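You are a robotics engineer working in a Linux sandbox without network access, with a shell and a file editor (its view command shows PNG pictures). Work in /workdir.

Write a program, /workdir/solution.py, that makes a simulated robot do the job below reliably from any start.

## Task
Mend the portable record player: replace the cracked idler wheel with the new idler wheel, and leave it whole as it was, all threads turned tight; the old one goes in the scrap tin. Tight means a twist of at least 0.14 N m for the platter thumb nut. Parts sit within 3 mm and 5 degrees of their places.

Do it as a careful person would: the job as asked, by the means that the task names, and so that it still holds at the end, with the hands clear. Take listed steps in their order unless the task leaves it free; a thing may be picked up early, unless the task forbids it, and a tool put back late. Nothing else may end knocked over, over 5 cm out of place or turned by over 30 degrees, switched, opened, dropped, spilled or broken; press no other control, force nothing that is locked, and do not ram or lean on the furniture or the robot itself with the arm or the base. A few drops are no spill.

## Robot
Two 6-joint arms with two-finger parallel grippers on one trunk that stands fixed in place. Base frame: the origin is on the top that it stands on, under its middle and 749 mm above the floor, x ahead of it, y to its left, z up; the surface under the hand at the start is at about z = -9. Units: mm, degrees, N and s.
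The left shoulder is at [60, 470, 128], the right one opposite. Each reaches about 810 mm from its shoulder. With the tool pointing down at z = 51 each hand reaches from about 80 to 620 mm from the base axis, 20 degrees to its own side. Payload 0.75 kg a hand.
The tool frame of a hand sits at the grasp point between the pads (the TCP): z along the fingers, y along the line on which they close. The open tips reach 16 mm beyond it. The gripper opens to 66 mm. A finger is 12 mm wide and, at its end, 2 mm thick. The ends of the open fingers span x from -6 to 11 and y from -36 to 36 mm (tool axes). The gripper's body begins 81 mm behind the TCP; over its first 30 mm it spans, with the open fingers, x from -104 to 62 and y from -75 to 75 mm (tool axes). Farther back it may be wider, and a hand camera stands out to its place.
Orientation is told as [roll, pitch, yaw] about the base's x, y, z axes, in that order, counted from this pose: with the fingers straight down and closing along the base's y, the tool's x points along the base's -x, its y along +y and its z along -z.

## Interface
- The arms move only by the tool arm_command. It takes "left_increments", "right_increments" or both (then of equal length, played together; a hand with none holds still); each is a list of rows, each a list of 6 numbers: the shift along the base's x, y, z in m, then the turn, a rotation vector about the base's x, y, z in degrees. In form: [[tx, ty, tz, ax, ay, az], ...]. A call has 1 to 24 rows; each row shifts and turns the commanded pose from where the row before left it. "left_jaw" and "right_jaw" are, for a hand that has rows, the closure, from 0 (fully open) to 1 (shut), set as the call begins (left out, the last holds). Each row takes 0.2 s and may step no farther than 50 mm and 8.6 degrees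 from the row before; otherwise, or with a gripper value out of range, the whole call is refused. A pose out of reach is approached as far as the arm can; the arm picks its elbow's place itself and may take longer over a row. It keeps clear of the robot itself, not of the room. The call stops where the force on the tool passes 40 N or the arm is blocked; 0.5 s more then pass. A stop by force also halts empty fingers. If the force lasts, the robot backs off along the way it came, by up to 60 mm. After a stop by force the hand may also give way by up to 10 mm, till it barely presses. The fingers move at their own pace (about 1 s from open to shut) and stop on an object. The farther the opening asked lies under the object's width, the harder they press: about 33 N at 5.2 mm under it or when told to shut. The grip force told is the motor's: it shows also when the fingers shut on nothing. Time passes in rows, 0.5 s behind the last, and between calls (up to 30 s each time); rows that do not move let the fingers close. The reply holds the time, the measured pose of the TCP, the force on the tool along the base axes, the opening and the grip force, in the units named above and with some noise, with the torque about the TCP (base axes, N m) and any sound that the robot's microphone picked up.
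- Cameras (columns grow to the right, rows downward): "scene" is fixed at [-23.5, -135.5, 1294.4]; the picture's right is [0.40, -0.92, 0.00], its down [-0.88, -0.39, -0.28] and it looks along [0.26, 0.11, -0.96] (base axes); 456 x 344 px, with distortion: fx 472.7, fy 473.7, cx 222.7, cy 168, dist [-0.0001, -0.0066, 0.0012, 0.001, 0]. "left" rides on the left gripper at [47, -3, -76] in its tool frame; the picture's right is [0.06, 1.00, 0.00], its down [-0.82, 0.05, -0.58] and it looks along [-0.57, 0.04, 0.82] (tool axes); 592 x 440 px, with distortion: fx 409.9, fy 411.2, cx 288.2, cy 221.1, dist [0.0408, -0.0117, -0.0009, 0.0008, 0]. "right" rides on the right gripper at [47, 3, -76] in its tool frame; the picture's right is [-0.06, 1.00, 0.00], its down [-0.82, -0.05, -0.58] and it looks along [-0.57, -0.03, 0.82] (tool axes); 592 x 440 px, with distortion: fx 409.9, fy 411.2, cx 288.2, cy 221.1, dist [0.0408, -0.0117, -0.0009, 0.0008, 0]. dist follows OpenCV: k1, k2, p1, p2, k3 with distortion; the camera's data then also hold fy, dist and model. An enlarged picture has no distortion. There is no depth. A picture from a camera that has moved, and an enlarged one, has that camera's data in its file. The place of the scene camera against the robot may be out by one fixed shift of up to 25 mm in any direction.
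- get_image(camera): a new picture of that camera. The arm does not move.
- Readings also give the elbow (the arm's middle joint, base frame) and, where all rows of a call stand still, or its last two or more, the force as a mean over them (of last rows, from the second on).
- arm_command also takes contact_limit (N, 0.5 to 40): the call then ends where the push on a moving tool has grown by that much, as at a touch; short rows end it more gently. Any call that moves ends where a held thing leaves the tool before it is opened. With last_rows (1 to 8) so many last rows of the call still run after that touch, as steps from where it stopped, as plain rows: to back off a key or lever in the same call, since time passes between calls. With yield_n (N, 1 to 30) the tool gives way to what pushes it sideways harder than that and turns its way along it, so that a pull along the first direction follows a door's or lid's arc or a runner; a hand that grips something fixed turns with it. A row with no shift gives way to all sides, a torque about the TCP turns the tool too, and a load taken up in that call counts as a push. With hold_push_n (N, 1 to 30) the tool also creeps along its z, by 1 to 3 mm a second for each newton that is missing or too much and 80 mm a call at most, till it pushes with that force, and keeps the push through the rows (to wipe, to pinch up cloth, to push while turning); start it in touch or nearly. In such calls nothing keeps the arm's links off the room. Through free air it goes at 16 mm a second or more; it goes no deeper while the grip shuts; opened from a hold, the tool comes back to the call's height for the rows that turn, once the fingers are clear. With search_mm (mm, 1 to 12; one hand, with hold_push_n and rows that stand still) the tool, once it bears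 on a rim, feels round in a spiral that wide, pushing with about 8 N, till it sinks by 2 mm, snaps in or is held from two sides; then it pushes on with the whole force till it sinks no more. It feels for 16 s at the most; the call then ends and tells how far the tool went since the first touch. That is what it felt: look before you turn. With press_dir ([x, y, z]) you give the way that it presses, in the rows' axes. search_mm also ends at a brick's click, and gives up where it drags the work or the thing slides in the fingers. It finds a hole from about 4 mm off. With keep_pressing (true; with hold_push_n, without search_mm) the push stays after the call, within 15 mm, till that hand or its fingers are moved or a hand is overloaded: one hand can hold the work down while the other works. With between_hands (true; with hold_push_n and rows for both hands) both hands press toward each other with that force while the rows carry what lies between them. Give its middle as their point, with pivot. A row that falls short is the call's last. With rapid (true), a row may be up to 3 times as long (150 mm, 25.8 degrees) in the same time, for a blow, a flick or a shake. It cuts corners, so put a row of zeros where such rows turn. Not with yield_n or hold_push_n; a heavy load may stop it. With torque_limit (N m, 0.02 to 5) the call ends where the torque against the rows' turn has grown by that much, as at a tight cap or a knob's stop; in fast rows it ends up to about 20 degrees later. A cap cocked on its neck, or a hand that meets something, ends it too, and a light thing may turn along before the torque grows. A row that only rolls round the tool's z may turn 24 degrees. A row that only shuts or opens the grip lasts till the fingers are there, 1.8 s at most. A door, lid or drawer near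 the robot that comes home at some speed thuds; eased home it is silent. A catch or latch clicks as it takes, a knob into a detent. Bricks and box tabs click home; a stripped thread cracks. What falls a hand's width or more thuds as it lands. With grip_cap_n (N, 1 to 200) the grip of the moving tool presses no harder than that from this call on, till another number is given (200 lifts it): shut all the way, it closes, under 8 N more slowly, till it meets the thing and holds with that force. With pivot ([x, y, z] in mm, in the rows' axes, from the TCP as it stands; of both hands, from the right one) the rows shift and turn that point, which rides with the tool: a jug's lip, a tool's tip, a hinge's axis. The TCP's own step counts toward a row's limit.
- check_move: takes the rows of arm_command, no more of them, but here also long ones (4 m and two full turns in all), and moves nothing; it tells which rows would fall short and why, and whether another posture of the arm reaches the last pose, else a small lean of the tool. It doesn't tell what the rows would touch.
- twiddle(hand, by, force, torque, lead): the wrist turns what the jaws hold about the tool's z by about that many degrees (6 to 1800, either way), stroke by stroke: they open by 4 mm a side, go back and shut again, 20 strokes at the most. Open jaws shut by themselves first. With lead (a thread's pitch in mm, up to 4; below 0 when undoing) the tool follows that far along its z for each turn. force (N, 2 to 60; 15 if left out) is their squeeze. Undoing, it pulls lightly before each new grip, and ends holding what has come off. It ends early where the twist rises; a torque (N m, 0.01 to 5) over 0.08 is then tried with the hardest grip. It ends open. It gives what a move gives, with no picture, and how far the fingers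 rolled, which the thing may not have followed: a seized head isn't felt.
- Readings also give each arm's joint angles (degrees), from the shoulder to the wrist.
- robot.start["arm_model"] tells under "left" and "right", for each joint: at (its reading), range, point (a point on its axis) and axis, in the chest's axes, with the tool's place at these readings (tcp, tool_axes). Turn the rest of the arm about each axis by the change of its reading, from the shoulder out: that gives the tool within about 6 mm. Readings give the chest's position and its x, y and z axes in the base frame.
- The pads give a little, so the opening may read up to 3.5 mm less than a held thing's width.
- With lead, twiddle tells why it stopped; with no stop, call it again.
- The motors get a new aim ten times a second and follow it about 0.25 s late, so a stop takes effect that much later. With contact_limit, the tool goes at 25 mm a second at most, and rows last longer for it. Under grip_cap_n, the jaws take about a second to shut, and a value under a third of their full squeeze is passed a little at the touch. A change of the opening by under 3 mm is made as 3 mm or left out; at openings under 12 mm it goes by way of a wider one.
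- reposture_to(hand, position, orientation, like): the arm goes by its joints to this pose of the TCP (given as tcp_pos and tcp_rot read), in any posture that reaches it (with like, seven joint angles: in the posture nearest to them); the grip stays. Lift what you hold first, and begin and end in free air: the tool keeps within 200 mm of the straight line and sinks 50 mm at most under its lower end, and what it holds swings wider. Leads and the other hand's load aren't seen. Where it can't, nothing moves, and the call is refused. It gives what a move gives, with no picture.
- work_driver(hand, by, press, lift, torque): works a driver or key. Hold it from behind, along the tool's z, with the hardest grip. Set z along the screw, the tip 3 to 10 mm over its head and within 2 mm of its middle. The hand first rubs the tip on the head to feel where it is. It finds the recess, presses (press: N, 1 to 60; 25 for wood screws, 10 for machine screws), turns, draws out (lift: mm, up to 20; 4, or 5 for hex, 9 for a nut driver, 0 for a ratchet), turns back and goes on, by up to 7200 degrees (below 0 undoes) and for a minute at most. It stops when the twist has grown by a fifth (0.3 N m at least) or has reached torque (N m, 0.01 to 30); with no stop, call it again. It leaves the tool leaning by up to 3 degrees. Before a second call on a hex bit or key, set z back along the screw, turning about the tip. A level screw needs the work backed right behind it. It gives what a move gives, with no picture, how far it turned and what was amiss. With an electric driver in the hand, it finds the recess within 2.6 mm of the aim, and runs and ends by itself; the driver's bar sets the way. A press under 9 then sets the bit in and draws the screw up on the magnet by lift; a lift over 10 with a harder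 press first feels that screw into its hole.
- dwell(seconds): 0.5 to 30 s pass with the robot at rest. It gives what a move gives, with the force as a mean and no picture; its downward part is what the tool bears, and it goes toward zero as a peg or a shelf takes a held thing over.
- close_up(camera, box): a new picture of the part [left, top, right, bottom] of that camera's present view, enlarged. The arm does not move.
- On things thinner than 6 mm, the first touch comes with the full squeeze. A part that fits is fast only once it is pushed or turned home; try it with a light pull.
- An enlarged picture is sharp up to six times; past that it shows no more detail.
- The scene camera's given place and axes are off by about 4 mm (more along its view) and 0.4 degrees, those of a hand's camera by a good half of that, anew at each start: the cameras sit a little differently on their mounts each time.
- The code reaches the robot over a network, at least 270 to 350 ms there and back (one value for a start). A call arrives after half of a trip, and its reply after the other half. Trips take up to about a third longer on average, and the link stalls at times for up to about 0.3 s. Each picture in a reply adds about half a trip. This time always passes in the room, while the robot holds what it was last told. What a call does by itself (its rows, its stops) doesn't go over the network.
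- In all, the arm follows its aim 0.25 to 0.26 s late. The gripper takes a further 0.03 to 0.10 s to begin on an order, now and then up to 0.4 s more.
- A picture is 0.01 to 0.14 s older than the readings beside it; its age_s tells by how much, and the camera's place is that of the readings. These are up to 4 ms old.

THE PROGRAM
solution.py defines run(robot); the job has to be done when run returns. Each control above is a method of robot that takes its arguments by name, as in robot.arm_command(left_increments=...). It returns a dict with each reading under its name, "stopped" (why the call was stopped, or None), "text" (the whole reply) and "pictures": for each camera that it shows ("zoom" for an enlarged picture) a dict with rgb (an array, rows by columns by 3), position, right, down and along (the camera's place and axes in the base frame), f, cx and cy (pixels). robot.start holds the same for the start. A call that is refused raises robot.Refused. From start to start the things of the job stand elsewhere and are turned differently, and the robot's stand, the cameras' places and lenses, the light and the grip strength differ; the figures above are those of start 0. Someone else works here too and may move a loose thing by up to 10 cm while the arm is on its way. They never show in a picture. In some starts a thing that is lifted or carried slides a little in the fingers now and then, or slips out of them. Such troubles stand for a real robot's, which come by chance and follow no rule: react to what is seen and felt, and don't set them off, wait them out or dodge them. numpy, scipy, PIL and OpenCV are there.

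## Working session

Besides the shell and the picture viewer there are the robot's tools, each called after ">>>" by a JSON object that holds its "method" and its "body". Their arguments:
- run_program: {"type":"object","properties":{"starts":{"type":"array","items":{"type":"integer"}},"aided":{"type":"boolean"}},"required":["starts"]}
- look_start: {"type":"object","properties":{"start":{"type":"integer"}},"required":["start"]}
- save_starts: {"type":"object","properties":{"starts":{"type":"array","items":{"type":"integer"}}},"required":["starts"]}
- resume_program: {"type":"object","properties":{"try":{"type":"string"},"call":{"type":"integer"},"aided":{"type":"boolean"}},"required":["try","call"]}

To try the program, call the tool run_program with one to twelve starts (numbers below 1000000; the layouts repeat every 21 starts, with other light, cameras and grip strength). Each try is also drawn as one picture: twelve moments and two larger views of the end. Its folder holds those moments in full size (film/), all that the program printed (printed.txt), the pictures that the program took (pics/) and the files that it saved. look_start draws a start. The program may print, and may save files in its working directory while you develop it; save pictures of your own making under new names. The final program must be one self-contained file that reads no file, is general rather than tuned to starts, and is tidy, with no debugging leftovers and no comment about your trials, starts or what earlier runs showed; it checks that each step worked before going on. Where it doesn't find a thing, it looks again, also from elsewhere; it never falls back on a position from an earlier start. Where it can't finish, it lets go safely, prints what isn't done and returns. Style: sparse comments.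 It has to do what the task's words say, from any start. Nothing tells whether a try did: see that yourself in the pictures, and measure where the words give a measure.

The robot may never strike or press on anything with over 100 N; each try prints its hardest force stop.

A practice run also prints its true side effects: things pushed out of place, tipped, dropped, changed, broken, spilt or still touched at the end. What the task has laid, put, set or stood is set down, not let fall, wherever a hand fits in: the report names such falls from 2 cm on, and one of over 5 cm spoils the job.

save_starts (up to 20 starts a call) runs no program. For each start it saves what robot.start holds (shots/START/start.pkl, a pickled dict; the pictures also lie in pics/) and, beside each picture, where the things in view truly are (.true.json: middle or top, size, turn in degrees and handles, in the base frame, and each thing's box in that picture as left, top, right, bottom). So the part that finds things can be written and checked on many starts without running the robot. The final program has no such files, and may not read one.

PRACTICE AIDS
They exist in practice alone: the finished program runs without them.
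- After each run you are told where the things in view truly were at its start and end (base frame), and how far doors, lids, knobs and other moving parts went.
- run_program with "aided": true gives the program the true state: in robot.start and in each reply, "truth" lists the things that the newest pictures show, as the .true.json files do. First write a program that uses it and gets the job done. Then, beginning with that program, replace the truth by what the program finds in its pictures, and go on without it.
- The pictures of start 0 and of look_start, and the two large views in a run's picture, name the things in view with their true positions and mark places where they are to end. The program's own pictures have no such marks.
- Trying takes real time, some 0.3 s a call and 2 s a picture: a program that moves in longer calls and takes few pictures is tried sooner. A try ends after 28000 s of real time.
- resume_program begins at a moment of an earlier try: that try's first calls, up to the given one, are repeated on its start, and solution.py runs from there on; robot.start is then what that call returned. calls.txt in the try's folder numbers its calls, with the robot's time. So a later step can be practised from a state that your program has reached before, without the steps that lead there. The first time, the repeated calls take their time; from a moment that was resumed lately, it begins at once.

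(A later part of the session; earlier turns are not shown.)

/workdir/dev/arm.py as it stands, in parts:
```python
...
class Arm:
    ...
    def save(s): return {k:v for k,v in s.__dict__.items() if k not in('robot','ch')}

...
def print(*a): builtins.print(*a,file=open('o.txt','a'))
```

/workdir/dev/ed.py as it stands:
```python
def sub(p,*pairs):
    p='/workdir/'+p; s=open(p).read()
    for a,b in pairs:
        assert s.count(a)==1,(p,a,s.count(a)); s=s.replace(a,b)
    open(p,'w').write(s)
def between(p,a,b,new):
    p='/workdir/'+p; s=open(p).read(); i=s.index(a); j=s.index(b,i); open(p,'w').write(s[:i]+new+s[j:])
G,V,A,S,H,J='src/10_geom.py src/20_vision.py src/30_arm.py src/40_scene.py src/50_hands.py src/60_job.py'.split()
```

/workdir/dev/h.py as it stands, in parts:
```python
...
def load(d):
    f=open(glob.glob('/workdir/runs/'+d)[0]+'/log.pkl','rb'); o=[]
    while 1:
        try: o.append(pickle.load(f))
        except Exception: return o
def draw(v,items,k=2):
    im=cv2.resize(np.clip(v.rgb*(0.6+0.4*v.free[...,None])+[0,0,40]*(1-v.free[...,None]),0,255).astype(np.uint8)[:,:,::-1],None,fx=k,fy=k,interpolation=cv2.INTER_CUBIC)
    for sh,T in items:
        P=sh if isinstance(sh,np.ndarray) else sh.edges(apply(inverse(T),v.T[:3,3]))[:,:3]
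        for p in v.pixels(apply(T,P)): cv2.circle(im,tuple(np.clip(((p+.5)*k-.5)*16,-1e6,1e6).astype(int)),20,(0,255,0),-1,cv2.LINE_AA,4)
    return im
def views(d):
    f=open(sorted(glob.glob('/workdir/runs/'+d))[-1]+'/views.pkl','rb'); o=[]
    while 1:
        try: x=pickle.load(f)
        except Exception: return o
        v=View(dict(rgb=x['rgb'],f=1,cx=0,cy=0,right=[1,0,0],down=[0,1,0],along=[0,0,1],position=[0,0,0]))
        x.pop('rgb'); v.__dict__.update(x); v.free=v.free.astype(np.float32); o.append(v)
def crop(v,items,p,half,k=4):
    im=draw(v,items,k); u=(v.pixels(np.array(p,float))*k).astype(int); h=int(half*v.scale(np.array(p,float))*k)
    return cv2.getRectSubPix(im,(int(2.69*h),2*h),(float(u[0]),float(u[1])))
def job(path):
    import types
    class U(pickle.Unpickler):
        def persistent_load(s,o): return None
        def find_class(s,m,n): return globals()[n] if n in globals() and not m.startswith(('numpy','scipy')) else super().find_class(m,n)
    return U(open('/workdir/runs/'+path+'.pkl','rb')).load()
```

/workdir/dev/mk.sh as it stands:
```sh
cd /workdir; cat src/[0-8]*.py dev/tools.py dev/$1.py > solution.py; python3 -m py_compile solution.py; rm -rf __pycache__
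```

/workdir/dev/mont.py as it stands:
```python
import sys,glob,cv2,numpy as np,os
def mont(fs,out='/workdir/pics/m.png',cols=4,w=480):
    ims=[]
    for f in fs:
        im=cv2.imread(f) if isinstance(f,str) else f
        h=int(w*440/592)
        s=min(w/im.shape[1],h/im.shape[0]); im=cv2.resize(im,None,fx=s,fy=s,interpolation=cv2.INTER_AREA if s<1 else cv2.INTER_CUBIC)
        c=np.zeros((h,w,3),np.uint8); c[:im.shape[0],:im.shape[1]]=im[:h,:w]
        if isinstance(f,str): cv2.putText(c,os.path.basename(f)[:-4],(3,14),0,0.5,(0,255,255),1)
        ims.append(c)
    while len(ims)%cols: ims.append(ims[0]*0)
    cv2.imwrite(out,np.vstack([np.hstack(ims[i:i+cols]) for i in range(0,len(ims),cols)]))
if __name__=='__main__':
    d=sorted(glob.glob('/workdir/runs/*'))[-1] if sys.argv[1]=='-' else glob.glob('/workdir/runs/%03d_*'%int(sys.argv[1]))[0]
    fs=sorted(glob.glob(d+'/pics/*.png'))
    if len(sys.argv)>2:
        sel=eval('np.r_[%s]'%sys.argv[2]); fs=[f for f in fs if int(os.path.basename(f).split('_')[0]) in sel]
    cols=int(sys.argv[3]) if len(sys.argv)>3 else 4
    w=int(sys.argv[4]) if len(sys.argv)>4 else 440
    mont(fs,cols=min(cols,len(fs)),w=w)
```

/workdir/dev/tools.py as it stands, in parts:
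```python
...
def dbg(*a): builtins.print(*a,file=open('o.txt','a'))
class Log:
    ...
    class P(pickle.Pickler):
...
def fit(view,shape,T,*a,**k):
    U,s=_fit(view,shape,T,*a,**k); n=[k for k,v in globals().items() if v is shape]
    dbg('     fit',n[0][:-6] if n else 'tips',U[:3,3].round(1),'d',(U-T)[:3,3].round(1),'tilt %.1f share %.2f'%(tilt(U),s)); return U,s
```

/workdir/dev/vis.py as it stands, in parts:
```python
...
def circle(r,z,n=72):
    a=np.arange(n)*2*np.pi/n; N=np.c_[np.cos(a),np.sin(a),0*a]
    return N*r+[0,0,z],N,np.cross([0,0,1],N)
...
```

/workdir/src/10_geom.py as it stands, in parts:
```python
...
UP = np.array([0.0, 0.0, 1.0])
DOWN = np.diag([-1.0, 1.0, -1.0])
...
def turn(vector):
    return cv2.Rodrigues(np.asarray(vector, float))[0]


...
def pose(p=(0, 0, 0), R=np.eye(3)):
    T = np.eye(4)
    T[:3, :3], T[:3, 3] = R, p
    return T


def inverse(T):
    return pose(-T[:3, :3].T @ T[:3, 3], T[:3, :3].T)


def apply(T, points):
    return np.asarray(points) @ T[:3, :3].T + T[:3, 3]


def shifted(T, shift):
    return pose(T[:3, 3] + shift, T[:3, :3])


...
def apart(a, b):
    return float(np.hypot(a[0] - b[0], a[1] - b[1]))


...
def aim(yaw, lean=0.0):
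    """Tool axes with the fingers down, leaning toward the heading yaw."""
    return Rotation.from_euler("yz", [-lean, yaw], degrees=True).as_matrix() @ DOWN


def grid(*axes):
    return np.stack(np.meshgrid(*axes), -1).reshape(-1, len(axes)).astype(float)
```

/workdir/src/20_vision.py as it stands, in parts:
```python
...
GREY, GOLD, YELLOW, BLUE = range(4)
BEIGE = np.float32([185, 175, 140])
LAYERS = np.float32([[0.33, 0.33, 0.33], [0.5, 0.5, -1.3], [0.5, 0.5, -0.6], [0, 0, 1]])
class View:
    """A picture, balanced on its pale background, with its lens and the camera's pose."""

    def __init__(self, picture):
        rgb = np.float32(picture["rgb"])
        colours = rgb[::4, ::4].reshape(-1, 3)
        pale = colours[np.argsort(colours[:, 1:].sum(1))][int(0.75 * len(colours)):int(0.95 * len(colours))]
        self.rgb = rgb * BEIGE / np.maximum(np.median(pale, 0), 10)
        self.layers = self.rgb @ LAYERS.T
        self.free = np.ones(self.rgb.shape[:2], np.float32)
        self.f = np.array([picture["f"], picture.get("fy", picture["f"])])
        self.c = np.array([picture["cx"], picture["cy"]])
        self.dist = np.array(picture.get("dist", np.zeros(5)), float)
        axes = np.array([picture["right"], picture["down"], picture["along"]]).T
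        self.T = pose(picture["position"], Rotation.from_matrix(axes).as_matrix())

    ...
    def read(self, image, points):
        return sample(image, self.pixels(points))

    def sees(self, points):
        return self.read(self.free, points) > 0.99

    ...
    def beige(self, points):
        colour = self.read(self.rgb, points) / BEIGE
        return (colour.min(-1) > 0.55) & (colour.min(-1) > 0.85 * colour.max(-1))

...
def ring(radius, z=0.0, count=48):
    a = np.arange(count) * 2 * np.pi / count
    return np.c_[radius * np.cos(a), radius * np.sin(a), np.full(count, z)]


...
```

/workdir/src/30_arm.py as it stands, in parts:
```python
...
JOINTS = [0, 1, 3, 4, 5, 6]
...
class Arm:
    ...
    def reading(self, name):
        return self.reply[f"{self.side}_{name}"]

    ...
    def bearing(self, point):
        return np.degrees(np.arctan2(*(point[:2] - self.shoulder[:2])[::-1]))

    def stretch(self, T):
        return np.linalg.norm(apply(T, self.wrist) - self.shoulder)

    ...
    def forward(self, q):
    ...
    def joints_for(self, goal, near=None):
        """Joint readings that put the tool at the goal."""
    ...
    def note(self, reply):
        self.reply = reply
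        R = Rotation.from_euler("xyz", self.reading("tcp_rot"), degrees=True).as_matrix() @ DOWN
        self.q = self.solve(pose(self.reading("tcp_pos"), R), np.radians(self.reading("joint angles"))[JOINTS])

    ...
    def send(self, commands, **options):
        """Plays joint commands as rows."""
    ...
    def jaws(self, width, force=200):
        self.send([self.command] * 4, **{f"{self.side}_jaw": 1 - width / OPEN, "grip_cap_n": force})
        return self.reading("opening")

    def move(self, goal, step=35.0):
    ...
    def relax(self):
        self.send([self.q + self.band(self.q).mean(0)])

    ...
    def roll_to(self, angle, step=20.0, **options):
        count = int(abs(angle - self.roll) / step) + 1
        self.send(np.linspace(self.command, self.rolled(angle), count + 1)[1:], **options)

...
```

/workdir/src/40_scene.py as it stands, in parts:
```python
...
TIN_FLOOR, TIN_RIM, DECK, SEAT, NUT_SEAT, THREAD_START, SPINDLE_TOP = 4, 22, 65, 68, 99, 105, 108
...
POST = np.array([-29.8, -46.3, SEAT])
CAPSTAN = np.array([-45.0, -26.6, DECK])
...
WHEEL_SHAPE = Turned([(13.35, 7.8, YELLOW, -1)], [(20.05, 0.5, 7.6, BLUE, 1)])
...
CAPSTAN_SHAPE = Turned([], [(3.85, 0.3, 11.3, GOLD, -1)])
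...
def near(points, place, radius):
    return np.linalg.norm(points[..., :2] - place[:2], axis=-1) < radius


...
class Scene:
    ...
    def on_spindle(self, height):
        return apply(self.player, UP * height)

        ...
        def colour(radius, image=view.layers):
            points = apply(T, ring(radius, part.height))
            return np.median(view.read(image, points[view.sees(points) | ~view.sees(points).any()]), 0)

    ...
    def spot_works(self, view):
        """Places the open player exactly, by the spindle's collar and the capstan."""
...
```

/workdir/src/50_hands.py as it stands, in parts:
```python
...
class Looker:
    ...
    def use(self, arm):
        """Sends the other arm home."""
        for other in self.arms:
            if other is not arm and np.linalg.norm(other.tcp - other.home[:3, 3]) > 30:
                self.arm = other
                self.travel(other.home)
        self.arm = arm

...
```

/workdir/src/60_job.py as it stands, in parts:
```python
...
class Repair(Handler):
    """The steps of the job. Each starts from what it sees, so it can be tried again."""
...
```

View /workdir/runs/021_start11/film.png

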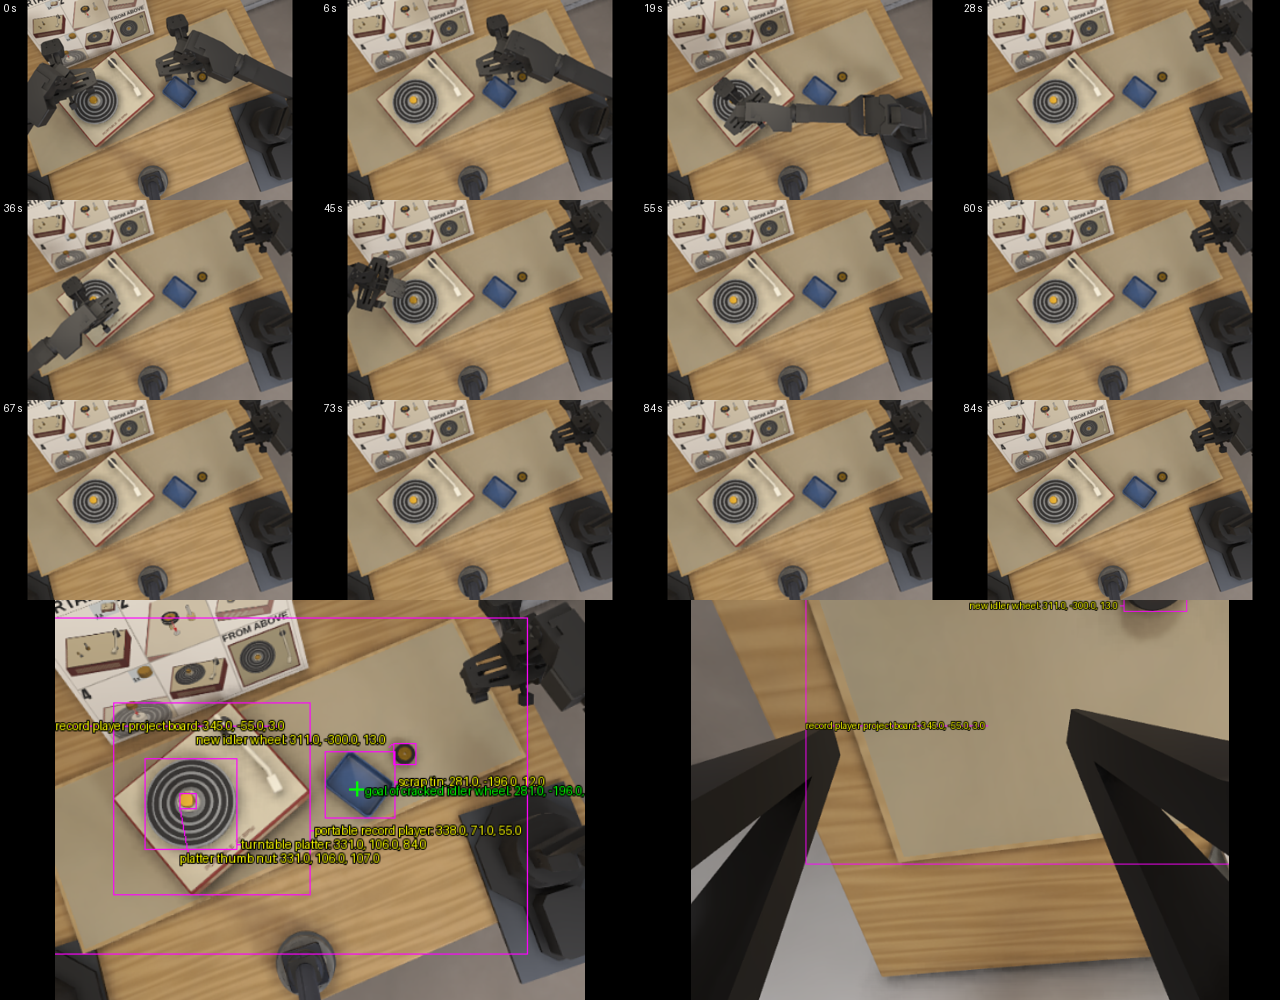

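```bash
cd /workdir && cat >> dev/h.py <<'E'
def qs(d):
    f=open('/workdir/runs/'+d+'/q.pkl','rb'); o=[]
    while 1:
        try: o.append(pickle.load(f))
        except Exception: return o
E
cat > /tmp/t.py <<'E'
exec(open('/workdir/dev/h.py').read())
import re
for s in (11,2,7,1,3,18):
    d='021_start%d'%s; w=job(d+'/k1'); a=w.arms[0]
    ns=[int(l.split()[1]) for l in open('runs/'+d+'/o.txt') if 'leant' in l and '!!' in l][:1]
    for n,side,q,c,*_ in qs(d):
        if n-1 in ns:
            R0=turn(a.axes[0]*(q[0]-a.zero[0])); R1=turn(a.axes[1]*(q[1]-a.zero[1]))
            e=a.points[0]+R0@(a.points[1]-a.points[0]+R1@(a.points[2]-a.points[1]))
            print(s,np.degrees(q),'tcp',a.forward(q)[0][:3,3],'elbow',e)
print(a.shoulder,a.points[0]); st=pickle.load(open('shots/0/start.pkl','rb')); print(st['arm_model']['left']['range'])
for r in (150,200,230,260,300):
  print(r,[np.degrees(a.joints_for(pose(a.shoulder*[1,1,0]+[r,0,z],DOWN)))[[1,2,4]] for z in (20,120,220,280)])
E
python3 /tmp/t.py
```

```text
11 [ 27.82 -43.72 128.69   2.54  95.02 -24.22] tcp [174.9 399.4 212.7] elbow [-85.39 546.73 385.96]
2 [ 62.03 -32.34 126.6   -2.49  85.32  31.31] tcp [157.1 305.7 191.5] elbow [  8.32 567.33 413.31]
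7 [ 58.8  -29.94 113.23   0.51 100.77  26.98] tcp [154.7 310.3 253.6] elbow [  9.15 553.96 417.75]
1 [ 46.43 -24.43 118.97  -1.84  86.27   5.41] tcp [220.7 310.4 202.4] elbow [ 11.82 520.57 425.82]
3 [ 60.67 -33.17 125.83   3.62  88.44  31.85] tcp [138.  305.5 198.5] elbow [  4.04 569.65 411.7 ]
18 [ 32.52 -51.66 134.54   2.06  97.95  34.96] tcp [137.6 412.2 198.5] elbow [-107.26  576.62  360.8 ]
[ 60. 470. 128.] [ 60. 470.  80.]
[[-175.0, 175.0], [-104.0, 70.0], [0.0, 0.0], [2.0, 178.0], [-175.0, 175.0], [-105.0, 126.0], [-175.0, 175.0]]
150 [array([-24.32, 157.51,  47.06]), array([-38.58, 143.87,  74.96]), array([-40.72, 125.68,  95.29]), array([-38.66, 112.98, 105.94])]
200 [array([-13.49, 148.66,  45.09]), array([-27.07, 136.82,  70.5 ]), array([-30.65, 119.81,  91.09]), array([-29.43, 107.44, 102.24])]
230 [array([ -7.95, 143.  ,  45.21]), array([-20.79, 132.01,  69.04]), array([-24.79, 115.61,  89.43]), array([-23.9 , 103.4 , 100.75])]
260 [array([ -2.85, 137.11,  46.  ]), array([-14.88, 126.8 ,  68.33]), array([-19.04, 110.91,  88.38]), array([-18.35,  98.81,  99.8 ])]
300 [array([  3.53, 128.87,  47.85]), array([ -7.4 , 119.26,  68.39]), array([-11.51, 103.87,  87.89]), array([-10.91,  91.77,  99.39])]
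```

```bash
cd /workdir && cat > /tmp/t.py <<'E'
exec(open('/workdir/dev/h.py').read())
# elbow/shoulder lead vs. stretch, by direction of motion
ims=[]
D=[]
for s in (1,2,3,4,6,7,8,10,16,18,19):
    d='021_start%d'%s; w=job(d+'/k1'); last={}
    for n,side,q,c,f,load,g,k in qs(d):
        a=w.arms[side=='right']
        if side in last:
            T,J=a.forward(q); tau=J[:3].T@np.array(f)/1000
            D.append(np.r_[s,side=='right',apart(T[:3,3],a.shoulder),a.stretch(T),k,np.degrees(q-last[side][0])[:3],np.degrees(c-q)[:3],tau[:3],load,np.degrees(c-last[side][1])[:3]])
        last[side]=(q,c)
D=np.array(D); np.save('/tmp/D.npy',D)
def plot(x,y,col,xr,yr,t):
    im=np.full((440,592,3),255,np.uint8)
    for v in np.arange(np.ceil(yr[0]),yr[1],1 if yr[1]<5 else 2):
        p=int(440-(v-yr[0])/(yr[1]-yr[0])*440); cv2.line(im,(0,p),(592,p),(200,200,200)); cv2.putText(im,'%g'%v,(0,p),0,.5,0)
    for v in np.linspace(*xr,6):
        p=int((v-xr[0])/(xr[1]-xr[0])*592); cv2.line(im,(p,0),(p,440),(200,200,200)); cv2.putText(im,'%g'%v,(p,435),0,.5,0)
    for a,b,c in zip(x,y,col): cv2.circle(im,(int((a-xr[0])/(xr[1]-xr[0])*592),int(440-(b-yr[0])/(yr[1]-yr[0])*440)),1,c,-1)
    cv2.putText(im,t,(60,15),0,.6,0); return im
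for j in (1,2):
    m=(np.abs(D[:,5+j])>0.15); col=[(0,0,255) if v>0 else (255,0,0) for v in D[m,5+j]]
    ims.append(plot(D[m,2],D[m,8+j],col,(150,700),(-4,2),'lead j%d vs radius'%j))
    ims.append(plot(D[m,2],D[m,11+j],col,(150,700),(-8,8),'torque j%d vs radius'%j))
    ims.append(plot(D[:,8+j],D[:,11+j],[(0,140,0) if r<520 else (0,0,255) for r in D[:,3]],(-3.5,1.5),(-8,8),'torque vs lead j%d'%j))
mont(ims,cols=3,w=480)
E
python3 /tmp/t.py
```

```text
(no output)
```

View /workdir/pics/m.png

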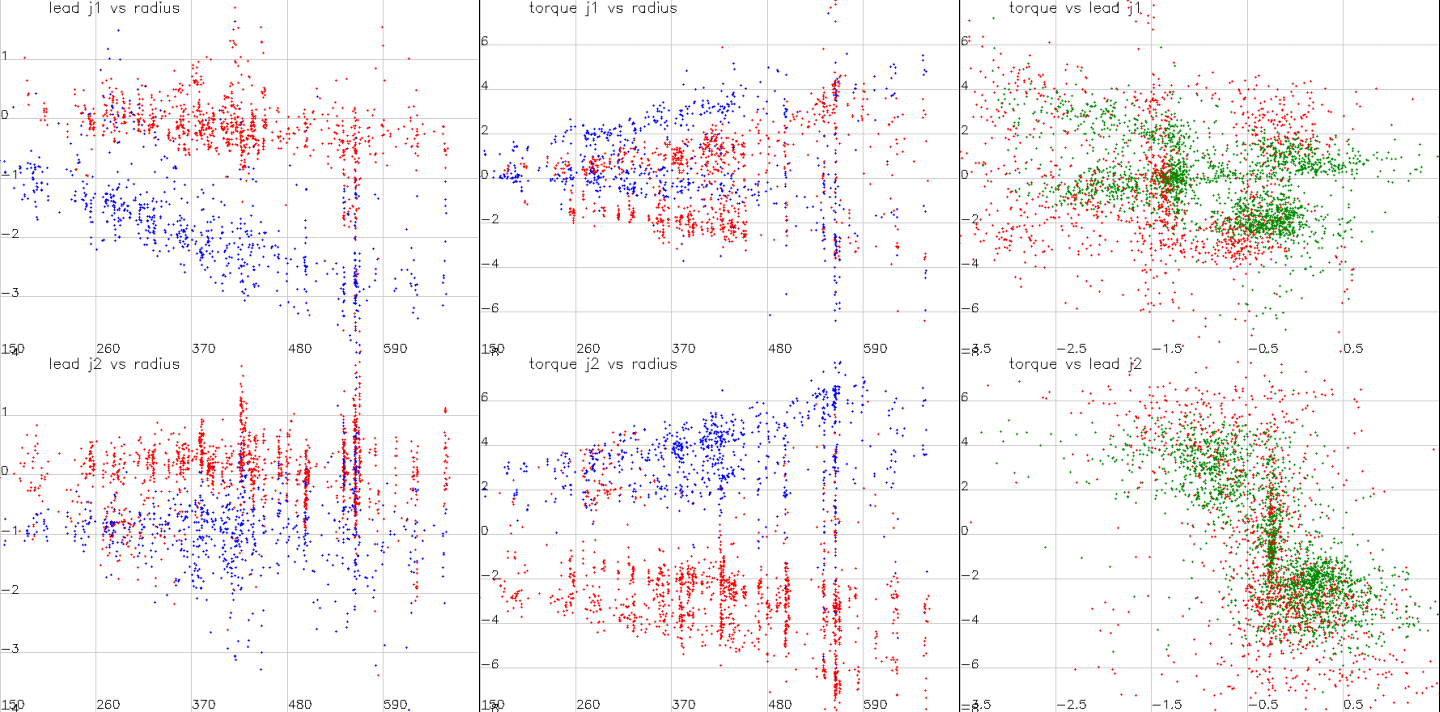

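```bash
cd /workdir && cat > /tmp/t.py <<'E'
exec(open('/workdir/dev/h.py').read())
ims=[]
for s in (2,3,8,16,18,19,1,7):
    d='021_start%d'%s; L=open('runs/'+d+'/o.txt').read().split('\n')
    k=[i for i,l in enumerate(L) if l.startswith('===== put the cracked')][0]
    rel=[i for i,l in enumerate(L) if i>k and l.startswith('> release')]
    i=[i for i,l in enumerate(L) if l.startswith('> locate cracked') and i>(rel[0] if rel else k)][0]
    j=[j for j in range(i,len(L)) if ' look ' in L[j]][0]; n=int(L[j].split()[0])
    v=[v for v in views(d) if v.n==n][0]; ims.append(draw(v,[],1))
    p=np.array(L[j+1].split('[')[1].split(']')[0].split(),float)
    print(s,n,L[j+1][-40:],np.median(v.read(v.rgb,p+ring(17,8)),0),np.median(v.read(v.rgb,p+ring(9,8)),0))
mont(ims,cols=4,w=340)
E
python3 /tmp/t.py
```

```text
2 266 ] d [-0.7  0.5 -0.3] tilt 0.2 share 0.83 [120.35 113.14  88.3 ] [184.75 155.27  43.42]
3 215 ] d [-1.5  0.2 -1.8] tilt 1.1 share 0.75 [118.63 111.19  95.5 ] [176.47 150.1   46.98]
8 214 ] d [-0.2 -2.4 -2.7] tilt 0.8 share 0.82 [121.85 106.12  84.5 ] [216.83 174.51  57.09]
16 215 ] d [ 1.   0.3 -0.5] tilt 0.4 share 0.84 [123.55 118.1  110.1 ] [218.32 198.5   75.27]
18 226 ] d [-0.5  0.5 -2.6] tilt 1.0 share 0.85 [118.84 102.5   82.12] [205.87 167.51  51.38]
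19 212 ] d [ 0.  -0.3 -0.9] tilt 0.4 share 0.76 [141.76 125.31 104.35] [214.92 167.11  50.91]
1 296 ] d [-0.1  0.9 -2. ] tilt 1.2 share 0.79 [126.6  112.01  91.66] [184.61 150.39  44.19]
7 248 ] d [-0.9 -0.4  0.6] tilt 0.4 share 0.83 [122.4  113.09  87.83] [187.91 158.39  45.83]
```

View /workdir/pics/m.png

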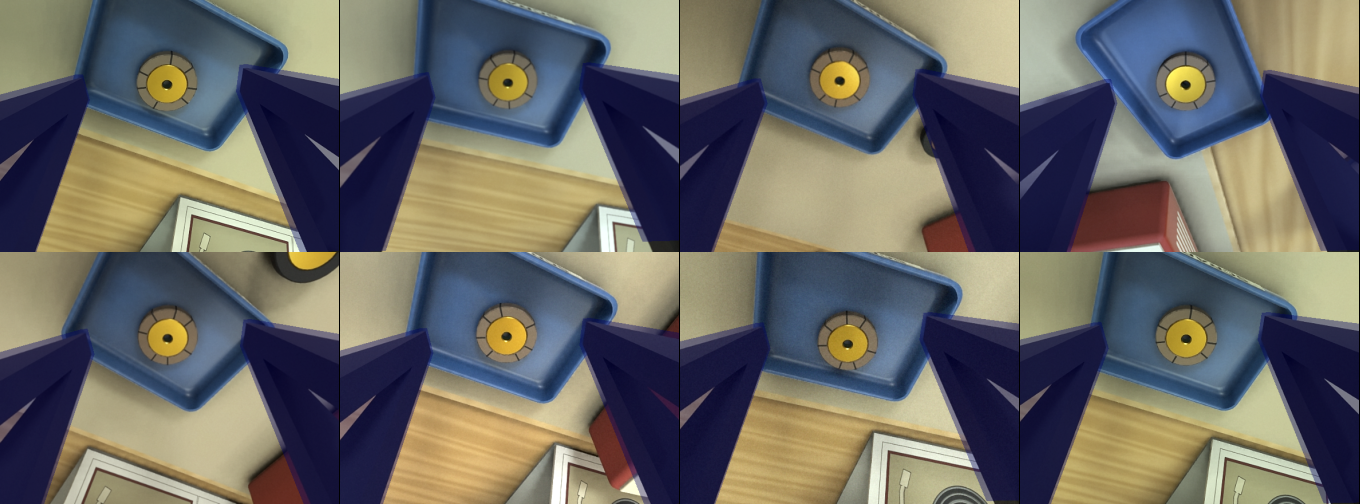

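```bash
cd /workdir && python3 - <<'E'
exec(open('dev/ed.py').read())
sub('dev/h.py',("x.pop('rgb');","v.raw=x.pop('rgb');"))
E
cat > /tmp/t.py <<'E'
exec(open('/workdir/dev/h.py').read())
for s in (2,4,6,8,16,19):
    d='021_start%d'%s; S=job(d+'/k3').scene; vs=views(d)
    deck=apply(S.player,grid(range(-90,100,6),range(-100,90,6),[DECK])); deck=deck[~near(deck,S.on_spindle(0),100)]
    board=S.new.place*[1,1,0]+UP*S.level+np.vstack([ring(40),ring(50)])
    for side in('left','right'):
      for nm,P in(('deck',deck),('board',board)):
        o=[]
        for v in vs:
            if v.side==side and v.n>26 and v.sees(P).sum()>40:
                c=np.median(v.read(np.float32(v.raw),P[v.sees(P)]),0); o.append([c[1],c[0]/c[1],c[2]/c[1]])
        if len(o)>2: print(s,side,nm,len(o),np.percentile(o,[10,50,90],0).T.ravel())
E
python3 /tmp/t.py
```

```text
2 left deck 20 [202.23 225.42 241.79   1.03   1.03   1.05   0.82   0.83   0.84]
2 left board 6 [181.83 185.31 197.65   1.06   1.06   1.06   0.81   0.81   0.82]
2 right deck 6 [118.11 210.76 222.65   1.04   1.04   1.19   0.75   0.86   0.9 ]
2 right board 14 [154.78 160.87 172.19   1.07   1.07   1.08   0.83   0.83   0.83]
4 left deck 45 [133.79 173.77 195.23   1.11   1.11   1.16   0.76   0.79   0.79]
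4 left board 5 [146.75 159.12 167.06   1.14   1.15   1.15   0.75   0.75   0.76]
4 right deck 7 [110.44 137.38 142.31   1.04   1.05   1.09   0.77   0.79   0.8 ]
4 right board 7 [102.2  115.33 132.29   1.07   1.08   1.12   0.75   0.76   0.76]
6 left deck 21 [166.19 181.6  191.38   1.05   1.05   1.06   0.84   0.84   0.84]
6 left board 7 [146.95 163.21 173.25   1.04   1.07   1.08   0.81   0.82   0.84]
6 right deck 13 [124.33 165.6  185.64   1.09   1.09   1.12   0.77   0.82   0.83]
6 right board 15 [121.54 139.5  154.82   1.12   1.12   1.13   0.78   0.79   0.8 ]
8 left deck 17 [232.19 251.9  254.58   1.     1.     1.02   0.87   0.89   0.92]
8 left board 3 [199.32 210.27 211.59   1.02   1.02   1.02   0.85   0.86   0.86]
8 right deck 12 [191.2  217.02 235.49   1.02   1.03   1.04   0.85   0.86   0.88]
8 right board 33 [157.58 166.35 182.54   1.05   1.06   1.07   0.83   0.83   0.85]
16 left deck 19 [178.77 191.7  206.2    1.06   1.06   1.06   0.81   0.82   0.82]
16 left board 3 [149.84 151.22 160.44   1.08   1.08   1.08   0.78   0.78   0.79]
16 right deck 12 [156.64 199.01 205.87   1.06   1.06   1.07   0.8    0.82   0.83]
16 right board 30 [129.33 141.64 162.22   1.09   1.1    1.11   0.78   0.79   0.82]
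19 left deck 4 [172.05 182.58 197.83   1.04   1.04   1.04   0.84   0.84   0.85]
19 right deck 14 [154.96 167.7  174.94   1.02   1.03   1.04   0.83   0.84   0.84]
19 right board 6 [123.15 137.08 150.05   1.05   1.05   1.08   0.8    0.81   0.81]
```

```bash
cd /workdir && python3 - <<'E'
exec(open('dev/ed.py').read())
between(V,'    """A picture, balanced',"        self.layers =",'''    """A picture, brought to a standard brightness, with its lens and the camera's pose."""

    def __init__(self, picture):
        rgb = np.float32(picture["rgb"])
        self.rgb = rgb * np.float32(BEIGE[1] / max(np.percentile(rgb[::4, ::4, 1], 85), 10))
''')
sub(V,("[185, 175, 140]","[188, 175, 141]"),("> 0.85 * colour.max","> 0.8 * colour.max"))
E
cat > /tmp/t.py <<'E'
exec(open('/workdir/dev/h.py').read())
import re
F={}
for s in (1,2,3,4,6,7,8,10,16,18,19):
    d='021_start%d'%s; vs={v.n:v for v in views(d)}; L=open('runs/'+d+'/o.txt').read().split('\n'); S=job(d+'/k3').scene
    n=None
    for l in L:
        if ' look ' in l: n=int(l.split()[0]); done=False
        m=re.match(r' +fit (WHEEL|NUT) \[(.*?)\].*share (.*)',l)
        if m and not done and float(m[3])>.6:
            done=True; v=vs[n]; p=np.array(m[2].split(),float); h=8 if m[1]=='WHEEL' else 14
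            who=min((k for k in v.truth if 'wheel' in k or 'nut' in k),key=lambda k:np.linalg.norm(v.truth[k]['centre']-p))
            c=lambda r:np.median(v.read(v.rgb,(p+ring(r,h))[v.sees(p+ring(r,h))]),0)
            b,t=c(9),c(17); mid=v.read(v.rgb,p+grid(range(-4,5),range(-4,5),[h]))[:,0]
            F.setdefault((m[1],who),[]).append([t[0]/b[0],t[0]/t[1],np.percentile(mid,5)/b[0],np.percentile(mid,5)/np.percentile(mid,95),b[2]/b[0],float(m[3])])
    B=[]
    P=apply(S.tin,grid(range(-40,41,3),range(-25,26,3),[4]))
    for v in vs.values():
        if v.n<150 and v.sees(P).mean()>.9: c=v.read(v.rgb,P); B.append(np.percentile(c[:,2]/(c[:,0]+1),10))
    print(s,'tin',np.array(B))
for k,v in F.items(): print(k,len(v)); print(np.nanpercentile(v,[0,5,50,95,100],0).T)
E
python3 /tmp/t.py 2>&1 | grep -v -i warn
```

```text
1 tin [1.71 0.73 0.86 1.62 1.64 0.88 0.86 0.86 0.88 0.86]
2 tin [1.58 1.75]
3 tin [1.88 1.68 1.46 1.69 1.74]
4 tin [0.64 0.79 1.42 1.47 1.48 1.43 1.45]
6 tin [1.83 0.77 0.87 1.62 1.64 1.63 1.63]
7 tin [0.71 1.39]
8 tin [1.71 1.48 1.47]
10 tin [0.74 0.75 0.77 1.72 1.72 0.79 0.73]
16 tin [0.77 1.35]
18 tin [1.44 1.3  1.3 ]
19 tin [1.54 0.82 1.91 0.78 0.79 1.61 1.61 0.8 ]
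('WHEEL', 'new idler wheel') 93
[[0.18 0.19 0.24 0.54 0.61]
 [0.95 0.97 1.04 1.12 1.13]
 [0.   0.24 0.39 0.93 1.  ]
 [0.   0.23 0.37 0.62 0.71]
 [0.14 0.16 0.24 0.34 0.46]
 [0.62 0.79 0.95 1.   1.  ]]
('NUT', 'platter thumb nut') 70
[[0.37 0.51 0.83 1.43 2.06]
 [0.95 0.97 1.07 1.28 1.37]
 [0.66 0.81 0.93 0.97 0.99]
 [0.68 0.71 0.86 0.95 0.98]
 [0.14 0.16 0.22 0.26 0.28]
 [0.7  0.76 0.87 0.99 1.  ]]
('WHEEL', 'cracked idler wheel') 218
[[0.52 0.57 0.66 0.82 0.92]
 [1.12 1.14 1.19 1.26 1.28]
 [0.   0.09 0.14 0.45 0.82]
 [0.   0.09 0.14 0.44 0.66]
 [0.16 0.2  0.23 0.27 0.28]
 [0.61 0.63 0.78 0.89 0.95]]
('WHEEL', 'platter thumb nut') 2
[[0.71 0.71 0.75 0.8  0.8 ]
 [1.03 1.03 1.04 1.04 1.04]
 [0.99 0.99 0.99 1.   1.  ]
 [0.99 0.99 0.99 0.99 0.99]
 [0.51 0.52 0.56 0.59 0.6 ]
 [0.61 0.61 0.61 0.62 0.62]]
```

```bash
cd /workdir && for s in 4 6; do echo "## $s"; awk '/===== find the cracked/{c=1} /===== put the cracked/{c=0} /===== fit the new/{c=1} /===== put the platter back/{c=0} c' runs/021_start$s/o.txt | grep -E 'located|< sink|pick|COLLAR|CAPSTAN|recover' | cut -c1-130; done; echo '## 4 nut'; grep -B12 'TROUBLE pick' runs/021_start4/o.txt | grep -E 'fit|look|TROUBLE|located' | head -24 | cut -c1-130;  echo '## 1'; grep -B16 -m1 'TROUBLE pick' runs/021_start1/o.txt | grep -E 'fit|look|TROUBLE|located|^>' | head -6| cut -c1-130; grep -E 'located cracked' runs/021_start1/o.txt
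```

```text
## 4
     fit COLLAR [347.2 141.9  68.1] d [0.1 0.1 0.1] tilt 0.0 share 1.00
     fit CAPSTAN [310.9 179.3  68.1] d [ 1.7  1.5 -0. ] tilt 0.0 share 0.73
  located cracked wheel [295.4 159.7  66.7] tilt 0.0 true [288.0, 164.0, 75.0] 0
  located new wheel [ 294.  -184.2    6. ] tilt 0.0 true [289.0, -181.0, 15.0] 0
     fit COLLAR [347.3 141.8  68.3] d [ 0.1 -0.1  0.2] tilt 0.0 share 1.00
     fit CAPSTAN [310.5 179.2  68.1] d [-0.4 -0.1  0. ] tilt 0.0 share 1.00
> pick new wheel right 35
< sink 1.2703412026956784
  located new wheel [295.  159.9  67.9] tilt 4.2 true [287.0, 163.0, 75.0] 0
     fit COLLAR [347.2 141.9  68.3] d [-0.1  0.1  0.2] tilt 0.0 share 1.00
     fit CAPSTAN [310.4 179.6  68.1] d [-0.1  0.4 -0. ] tilt 0.0 share 0.47
     fit COLLAR [347.1 141.7  68.2] d [-0.2 -0.   0.1] tilt 0.0 share 1.00
     fit CAPSTAN [310.2 179.2  68.1] d [-0.3  0.2 -0. ] tilt 0.0 share 0.63
> recover
  located new wheel [294.8 159.7  67.8] tilt 4.2 true [287.0, 163.0, 75.0] 0
     fit COLLAR [347.  141.4  68.1] d [-0.1 -0.3  0.1] tilt 0.0 share 1.00
     fit CAPSTAN [310.6 178.8  68.1] d [ 0.3  0.1 -0. ] tilt 0.0 share 0.77
> pick new wheel left 0
< sink 8.986868334338542
< sink 9.010433995539788
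< sink -0.6226455117725578
  located new wheel [295.3 158.2  65.9] tilt 4.3 true [287.0, 163.0, 75.0] 0
     fit COLLAR [347.  141.4  68.1] d [ 0.  -0.1  0.1] tilt 0.0 share 1.00
     fit CAPSTAN [310.6 178.7  68.1] d [ 0.1 -0.1 -0. ] tilt 0.0 share 0.70
> recover
  located new wheel [295.3 158.3  66. ] tilt 4.3 true [287.0, 163.0, 75.0] 0
     fit COLLAR [347.  141.4  68.1] d [0.1 0.1 0.1] tilt 0.0 share 1.00
     fit CAPSTAN [310.7 178.8  68.1] d [ 0.1 -0.1 -0. ] tilt 0.0 share 0.73
> pick new wheel left 0
< sink 8.658664048610081
< sink 9.325326070334857
< sink -0.59031568824619
  located new wheel [295.3 158.6  66.2] tilt 3.7 true [287.0, 163.0, 75.0] 0
     fit COLLAR [346.7 141.5  68.1] d [-0.4  0.1  0.1] tilt 0.0 share 1.00
     fit CAPSTAN [310.3 178.9  68.1] d [ 0.1 -0.1 -0. ] tilt 0.0 share 0.77
## 6
     fit COLLAR [374.3  77.5  71.6] d [-0.3  0.4  0. ] tilt 0.0 share 0.93
     fit CAPSTAN [346.7 122.   71.5] d [ 1.7  1.2 -0. ] tilt 0.0 share 0.63
  located cracked wheel [327.8 105.9  66.7] tilt 0.0 true [323.0, 106.0, 79.0] 0
  located new wheel [ 335.8 -234.2    6.9] tilt 0.0 true [332.0, -235.0, 19.0] 0
     fit COLLAR [374.4  77.5  71.6] d [0.1 0.  0.1] tilt 0.0 share 1.00
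     fit CAPSTAN [347.2 122.4  71.5] d [ 0.3  0.5 -0. ] tilt 0.0 share 1.00
> pick new wheel right 30
< sink -0.40991533909611344
  located new wheel [328.4 108.1  66.5] tilt 2.4 true [323.0, 106.0, 79.0] 0
     fit COLLAR [374.3  77.3  71.6] d [-0.1 -0.2  0. ] tilt 0.0 share 1.00
     fit CAPSTAN [351.3 132.1  71.6] d [ 4.2 10.1  0. ] tilt 0.0 share 0.30
     fit COLLAR [374.1  77.4  71.6] d [-0.3 -0.1  0. ] tilt 0.0 share 1.00
     fit CAPSTAN [346.8 121.8  71.5] d [-0.3 -0.3 -0. ] tilt 0.0 share 0.70
> recover
  located new wheel [327.6 106.1  67.3] tilt 2.4 true [323.0, 106.0, 79.0] 0
     fit COLLAR [374.5  77.2  71.6] d [ 0.3 -0.2  0. ] tilt 0.0 share 0.98
     fit CAPSTAN [346.9 121.6  71.5] d [-0.1 -0.1 -0. ] tilt 0.0 share 0.73
## 4 nut
500 look left
     fit NUT [237.8 186.2  68.8] d [0.1 0.  0. ] tilt 0.4 share 0.85
     fit NUT [237.7 186.2  69.1] d [ 0.  -0.   0.3] tilt 1.7 share 0.85
     fit NUT [237.9 186.   68.1] d [-0.1  0.   0. ] tilt 0.0 share 0.83
     fit NUT [237.7 186.3  69.2] d [-0.3  0.3  1.1] tilt 1.1 share 0.80
     fit NUT [324.2 133.5  87.4] d [ 2.2 -1.5 -0. ] tilt 0.0 share 0.32
     fit NUT [324.3 135.2  90.4] d [2.3 0.2 3. ] tilt 30.5 share 0.49
     fit NUT [312.8 125.2  87.4] d [ 2.8 -0.8 -0. ] tilt 0.0 share 0.13
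     fit NUT [314.8 122.1  85.7] d [ 4.8 -3.9 -1.7] tilt 13.1 share 0.18
     fit NUT [438.  -27.3   3.1] d [ 2.  -0.3 -0. ] tilt 0.0 share 0.15
     fit NUT [435.7 -23.2   5.7] d [-0.3  3.8  2.6] tilt 12.9 share 0.30
< TROUBLE pick the thumb nut is no longer where it was
511 look left
     fit NUT [237.8 186.3  68.8] d [-0.2 -0.   0. ] tilt 0.4 share 0.85
     fit NUT [237.7 186.4  69. ] d [-0.4 -0.   0.2] tilt 0.5 share 0.83
     fit NUT [237.9 186.1  68.1] d [-0.1  0.1  0. ] tilt 0.0 share 0.85
     fit NUT [237.7 186.3  69.1] d [-0.3  0.3  1. ] tilt 0.8 share 0.85
     fit NUT [324.  133.6  87.6] d [-1.   1.6 -0. ] tilt 0.0 share 0.35
     fit NUT [330.6 127.8  84.3] d [ 5.6 -4.2 -3.3] tilt 34.0 share 0.56
     fit NUT [312.4 125.5  87.6] d [ 2.4 -0.5 -0. ] tilt 0.0 share 0.10
     fit NUT [315.8 121.1  85.4] d [ 5.8 -4.9 -2.2] tilt 15.6 share 0.20
     fit NUT [423.5 -26.7   3.1] d [-6.5  0.3 -0. ] tilt 0.0 share 0.15
     fit NUT [429.5 -22.9   6.4] d [-0.5  4.1  3.3] tilt 11.0 share 0.30
< TROUBLE pick the thumb nut is no longer where it was
## 1
  located cracked wheel [ 482.8 -289.3    6.1] tilt 0.0 true [478.0, -292.0, 16.0] 0
> pick cracked wheel right 0
356 look right
     fit WHEEL [ 483.  -289.7   15.4] d [ 0.2 -0.4  0.4] tilt 0.1 share 0.58
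     fit WHEEL [ 483.4 -289.5   14.9] d [ 0.5 -0.2 -0.1] tilt 2.7 share 0.69
     fit WHEEL [ 483.1 -289.7   15.3] d [-0.9 -1.7  6.4] tilt 0.0 share 0.57
  located cracked wheel [334.8  48.9  66.8] tilt 0.0 true [331.0, 48.0, 80.0] 0
  located cracked wheel [335.4  50.2  66.6] tilt 0.1 true [331.0, 48.0, 80.0] 0
  located cracked wheel [ 482.8 -289.5    6.4] tilt 0.0 true [478.0, -292.0, 16.0] 0
  located cracked wheel [ 482.8 -289.3    6.1] tilt 0.0 true [478.0, -292.0, 16.0] 0
  located cracked wheel [ 483.1 -289.4    5.5] tilt 0.0 true [478.0, -292.0, 16.0] 0
```

```bash
cd /workdir && cat > /tmp/t.py <<'E'
exec(open('/workdir/dev/h.py').read())
ims=[]
for d in ('021_start4','021_start6','021_start10','020_start0','020_start9'):
    L=open('runs/'+d+'/o.txt').read().split('\n')
    k=[i for i,l in enumerate(L) if l.startswith('===== fit the new')][0]
    i=[i for i,l in enumerate(L) if l.startswith('> locate_works') and i>k][0]
    n=int([l for l in L[i:] if ' look ' in l][0].split()[0]); S=job(d+'/k7').scene
    v=[v for v in views(d) if v.n==n][0]; S.spot_works(v); p=apply(S.player,POST)
    ims.append(crop(v,[(np.vstack([ring(2.5,10,16),ring(5,0,24)]),pose(p))],p+UP*4,16,6))
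    print(d,S.post)
ims.append(draw(v,[],1))
mont(ims,cols=3,w=440)
for s in (1,2,3,4,6,7,8,10,16,18,19):
    d='021_start%d'%s; L=open('runs/'+d+'/o.txt').read().split('\n')
    k=[i for i,l in enumerate(L) if l.startswith('===== find the cracked')][0]
    n=int([l for l in L[k:] if ' look ' in l][0].split()[0]); S=job(d+'/k6').scene
    v=[v for v in views(d) if v.n==n][0]; ok=S.spot_works(v)
    T,sh=fit(v,WHEEL_SHAPE,pose(apply(S.player,POST)),4,.1,.1); C,_=fit(v,CAPSTAN_SHAPE,pose(apply(S.player,CAPSTAN)),3,.1)
    print(s,ok,S.post,apply(inverse(S.player),T[:3,3]),apply(inverse(S.player),C[:3,3]))
E
python3 /tmp/t.py
```

```text
021_start4 [-29.49 -46.21  68.  ]
021_start6 [-29.31 -45.88  68.  ]
021_start10 [-30.09 -45.98  68.  ]
020_start0 [-29.45 -45.74  68.  ]
020_start9 [-30.36 -46.09  68.  ]
1 True [-29.43 -45.8   68.  ] [-29.84 -46.19  67.98] [-44.82 -26.5   65.  ]
2 True [-30.06 -45.76  68.  ] [-29.92 -46.26  67.98] [-44.97 -26.58  65.  ]
3 True [-29.51 -45.8   68.  ] [-29.77 -46.15  67.98] [-44.78 -26.47  65.  ]
4 True [-29.49 -46.21  68.  ] [-29.82 -46.29  67.98] [-44.89 -26.53  65.  ]
6 True [-29.31 -45.88  68.  ] [-29.96 -46.31  67.99] [-45.  -26.6  65. ]
7 True [-29.56 -46.12  68.  ] [-29.75 -46.29  67.98] [-44.88 -26.53  65.  ]
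8 True [-29.73 -45.75  68.  ] [-29.87 -46.32  67.99] [-44.89 -26.54  65.  ]
10 True [-30.09 -45.98  68.  ] [-30.03 -46.28  67.98] [-44.98 -26.59  65.  ]
16 True [-29.62 -45.76  68.  ] [-29.91 -46.24  67.98] [-44.9  -26.54  65.  ]
18 True [-28.98 -45.9   68.  ] [-29.73 -46.14  67.98] [-44.78 -26.47  65.  ]
19 True [-30.18 -45.89  68.  ] [-30.06 -46.27  67.99] [-45.06 -26.64  65.  ]
```

View /workdir/pics/m.png

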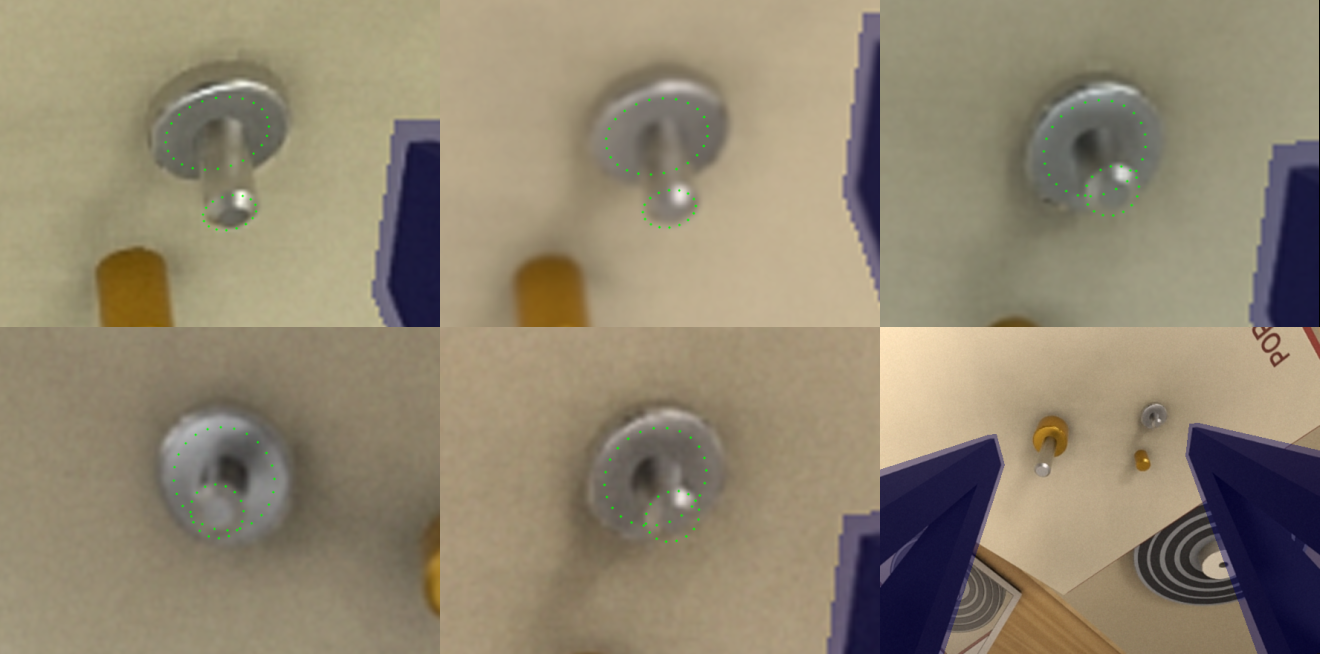

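```bash
cd /workdir && cat > dev/x8.py <<'E'
def run(robot):
    robot=Log(robot); w=Repair(robot); a=w.arms[0]; w.use(a)
    def ja(t): dbg('     JA',t,a.reply['t'],np.degrees(a.q),np.array(a.reading('joint angles'))[JOINTS],'lead',np.degrees(a.command-a.q)[[1,2,4]],'tau',(a.forward(a.q)[1][:3].T@a.reading('ft_force')/1000+a.forward(a.q)[1][3:].T@a.reading('ft_torque')/300)[[1,2,4]],a.tcp)
    p=np.array([370,7,170.]); G=pose(p,aim(a.bearing(p)))
    a.move(shifted(G,UP*20)); a.move(G,8); ja('down')
    for i in range(6): a.send([a.command]); ja('still')
    a.relax(); ja('relax')
    for i in range(8): a.send([a.command]); ja('still')
    for i in range(6): a.note(robot.dwell(seconds=.5)); ja('dwell')
    for i in range(4): a.send([a.command]*12); ja('long')
    for i in range(4): a.jaws((38,25)[i%2]); ja('jaws')
    for i in range(4): a.roll_to((150,-150)[i%2]); ja('roll')
    a.roll_to(0)
    for s,n in((1,8),(-1,16),(1,8)):
        for i in range(n): a.send([a.command+np.radians([0,0,.15*s,0,0,0])]); ja('elbow')
    for s,n in((1,8),(-1,16),(1,8)):
        for i in range(n): a.send([a.command+np.radians([0,.25*s,0,0,0,0])]); ja('shoul')
E
sh dev/mk.sh x8
```

```text
(no output)
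```

>>> {"method": "run_program", "body": {"starts": [1], "aided": true}}

```text
start 1: the program ran to its end; ended at 142 s after 103 calls; force stops 0; side effects: none; picture: runs/022_start1/film.png
truly, at the start (base frame, mm): portable record player middle [355.0, -26.0, 62.0], turned -102.0 degrees; new idler wheel middle [328.0, -267.0, 20.0], turned -87.0 degrees; turntable platter middle [370.0, 7.0, 91.0], turned -102.0 degrees; platter thumb nut middle [370.0, 7.0, 114.0], turned -102.0 degrees; phono scrap top [466.0, -297.0, 12.0], turned -86.0 degrees; record player project board middle [371.0, -23.0, 10.0], turned -86.0 degrees; scrap tin middle [466.0, -297.0, 19.0], turned -86.0 degrees; record player leaflet middle [645.0, -17.0, 132.0], turned -86.0 degrees
truly, at the end (base frame, mm): portable record player middle [355.0, -26.0, 62.0], turned -102.0 degrees; new idler wheel middle [328.0, -267.0, 20.0], turned -87.0 degrees; turntable platter middle [370.0, 7.0, 91.0], turned -102.0 degrees; platter thumb nut middle [370.0, 7.0, 114.0], turned -102.0 degrees; record player project board middle [371.0, -23.0, 10.0], turned -86.0 degrees; scrap tin middle [466.0, -297.0, 19.0], turned -86.0 degrees; record player leaflet middle [645.0, -17.0, 132.0], turned -86.0 degrees
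```

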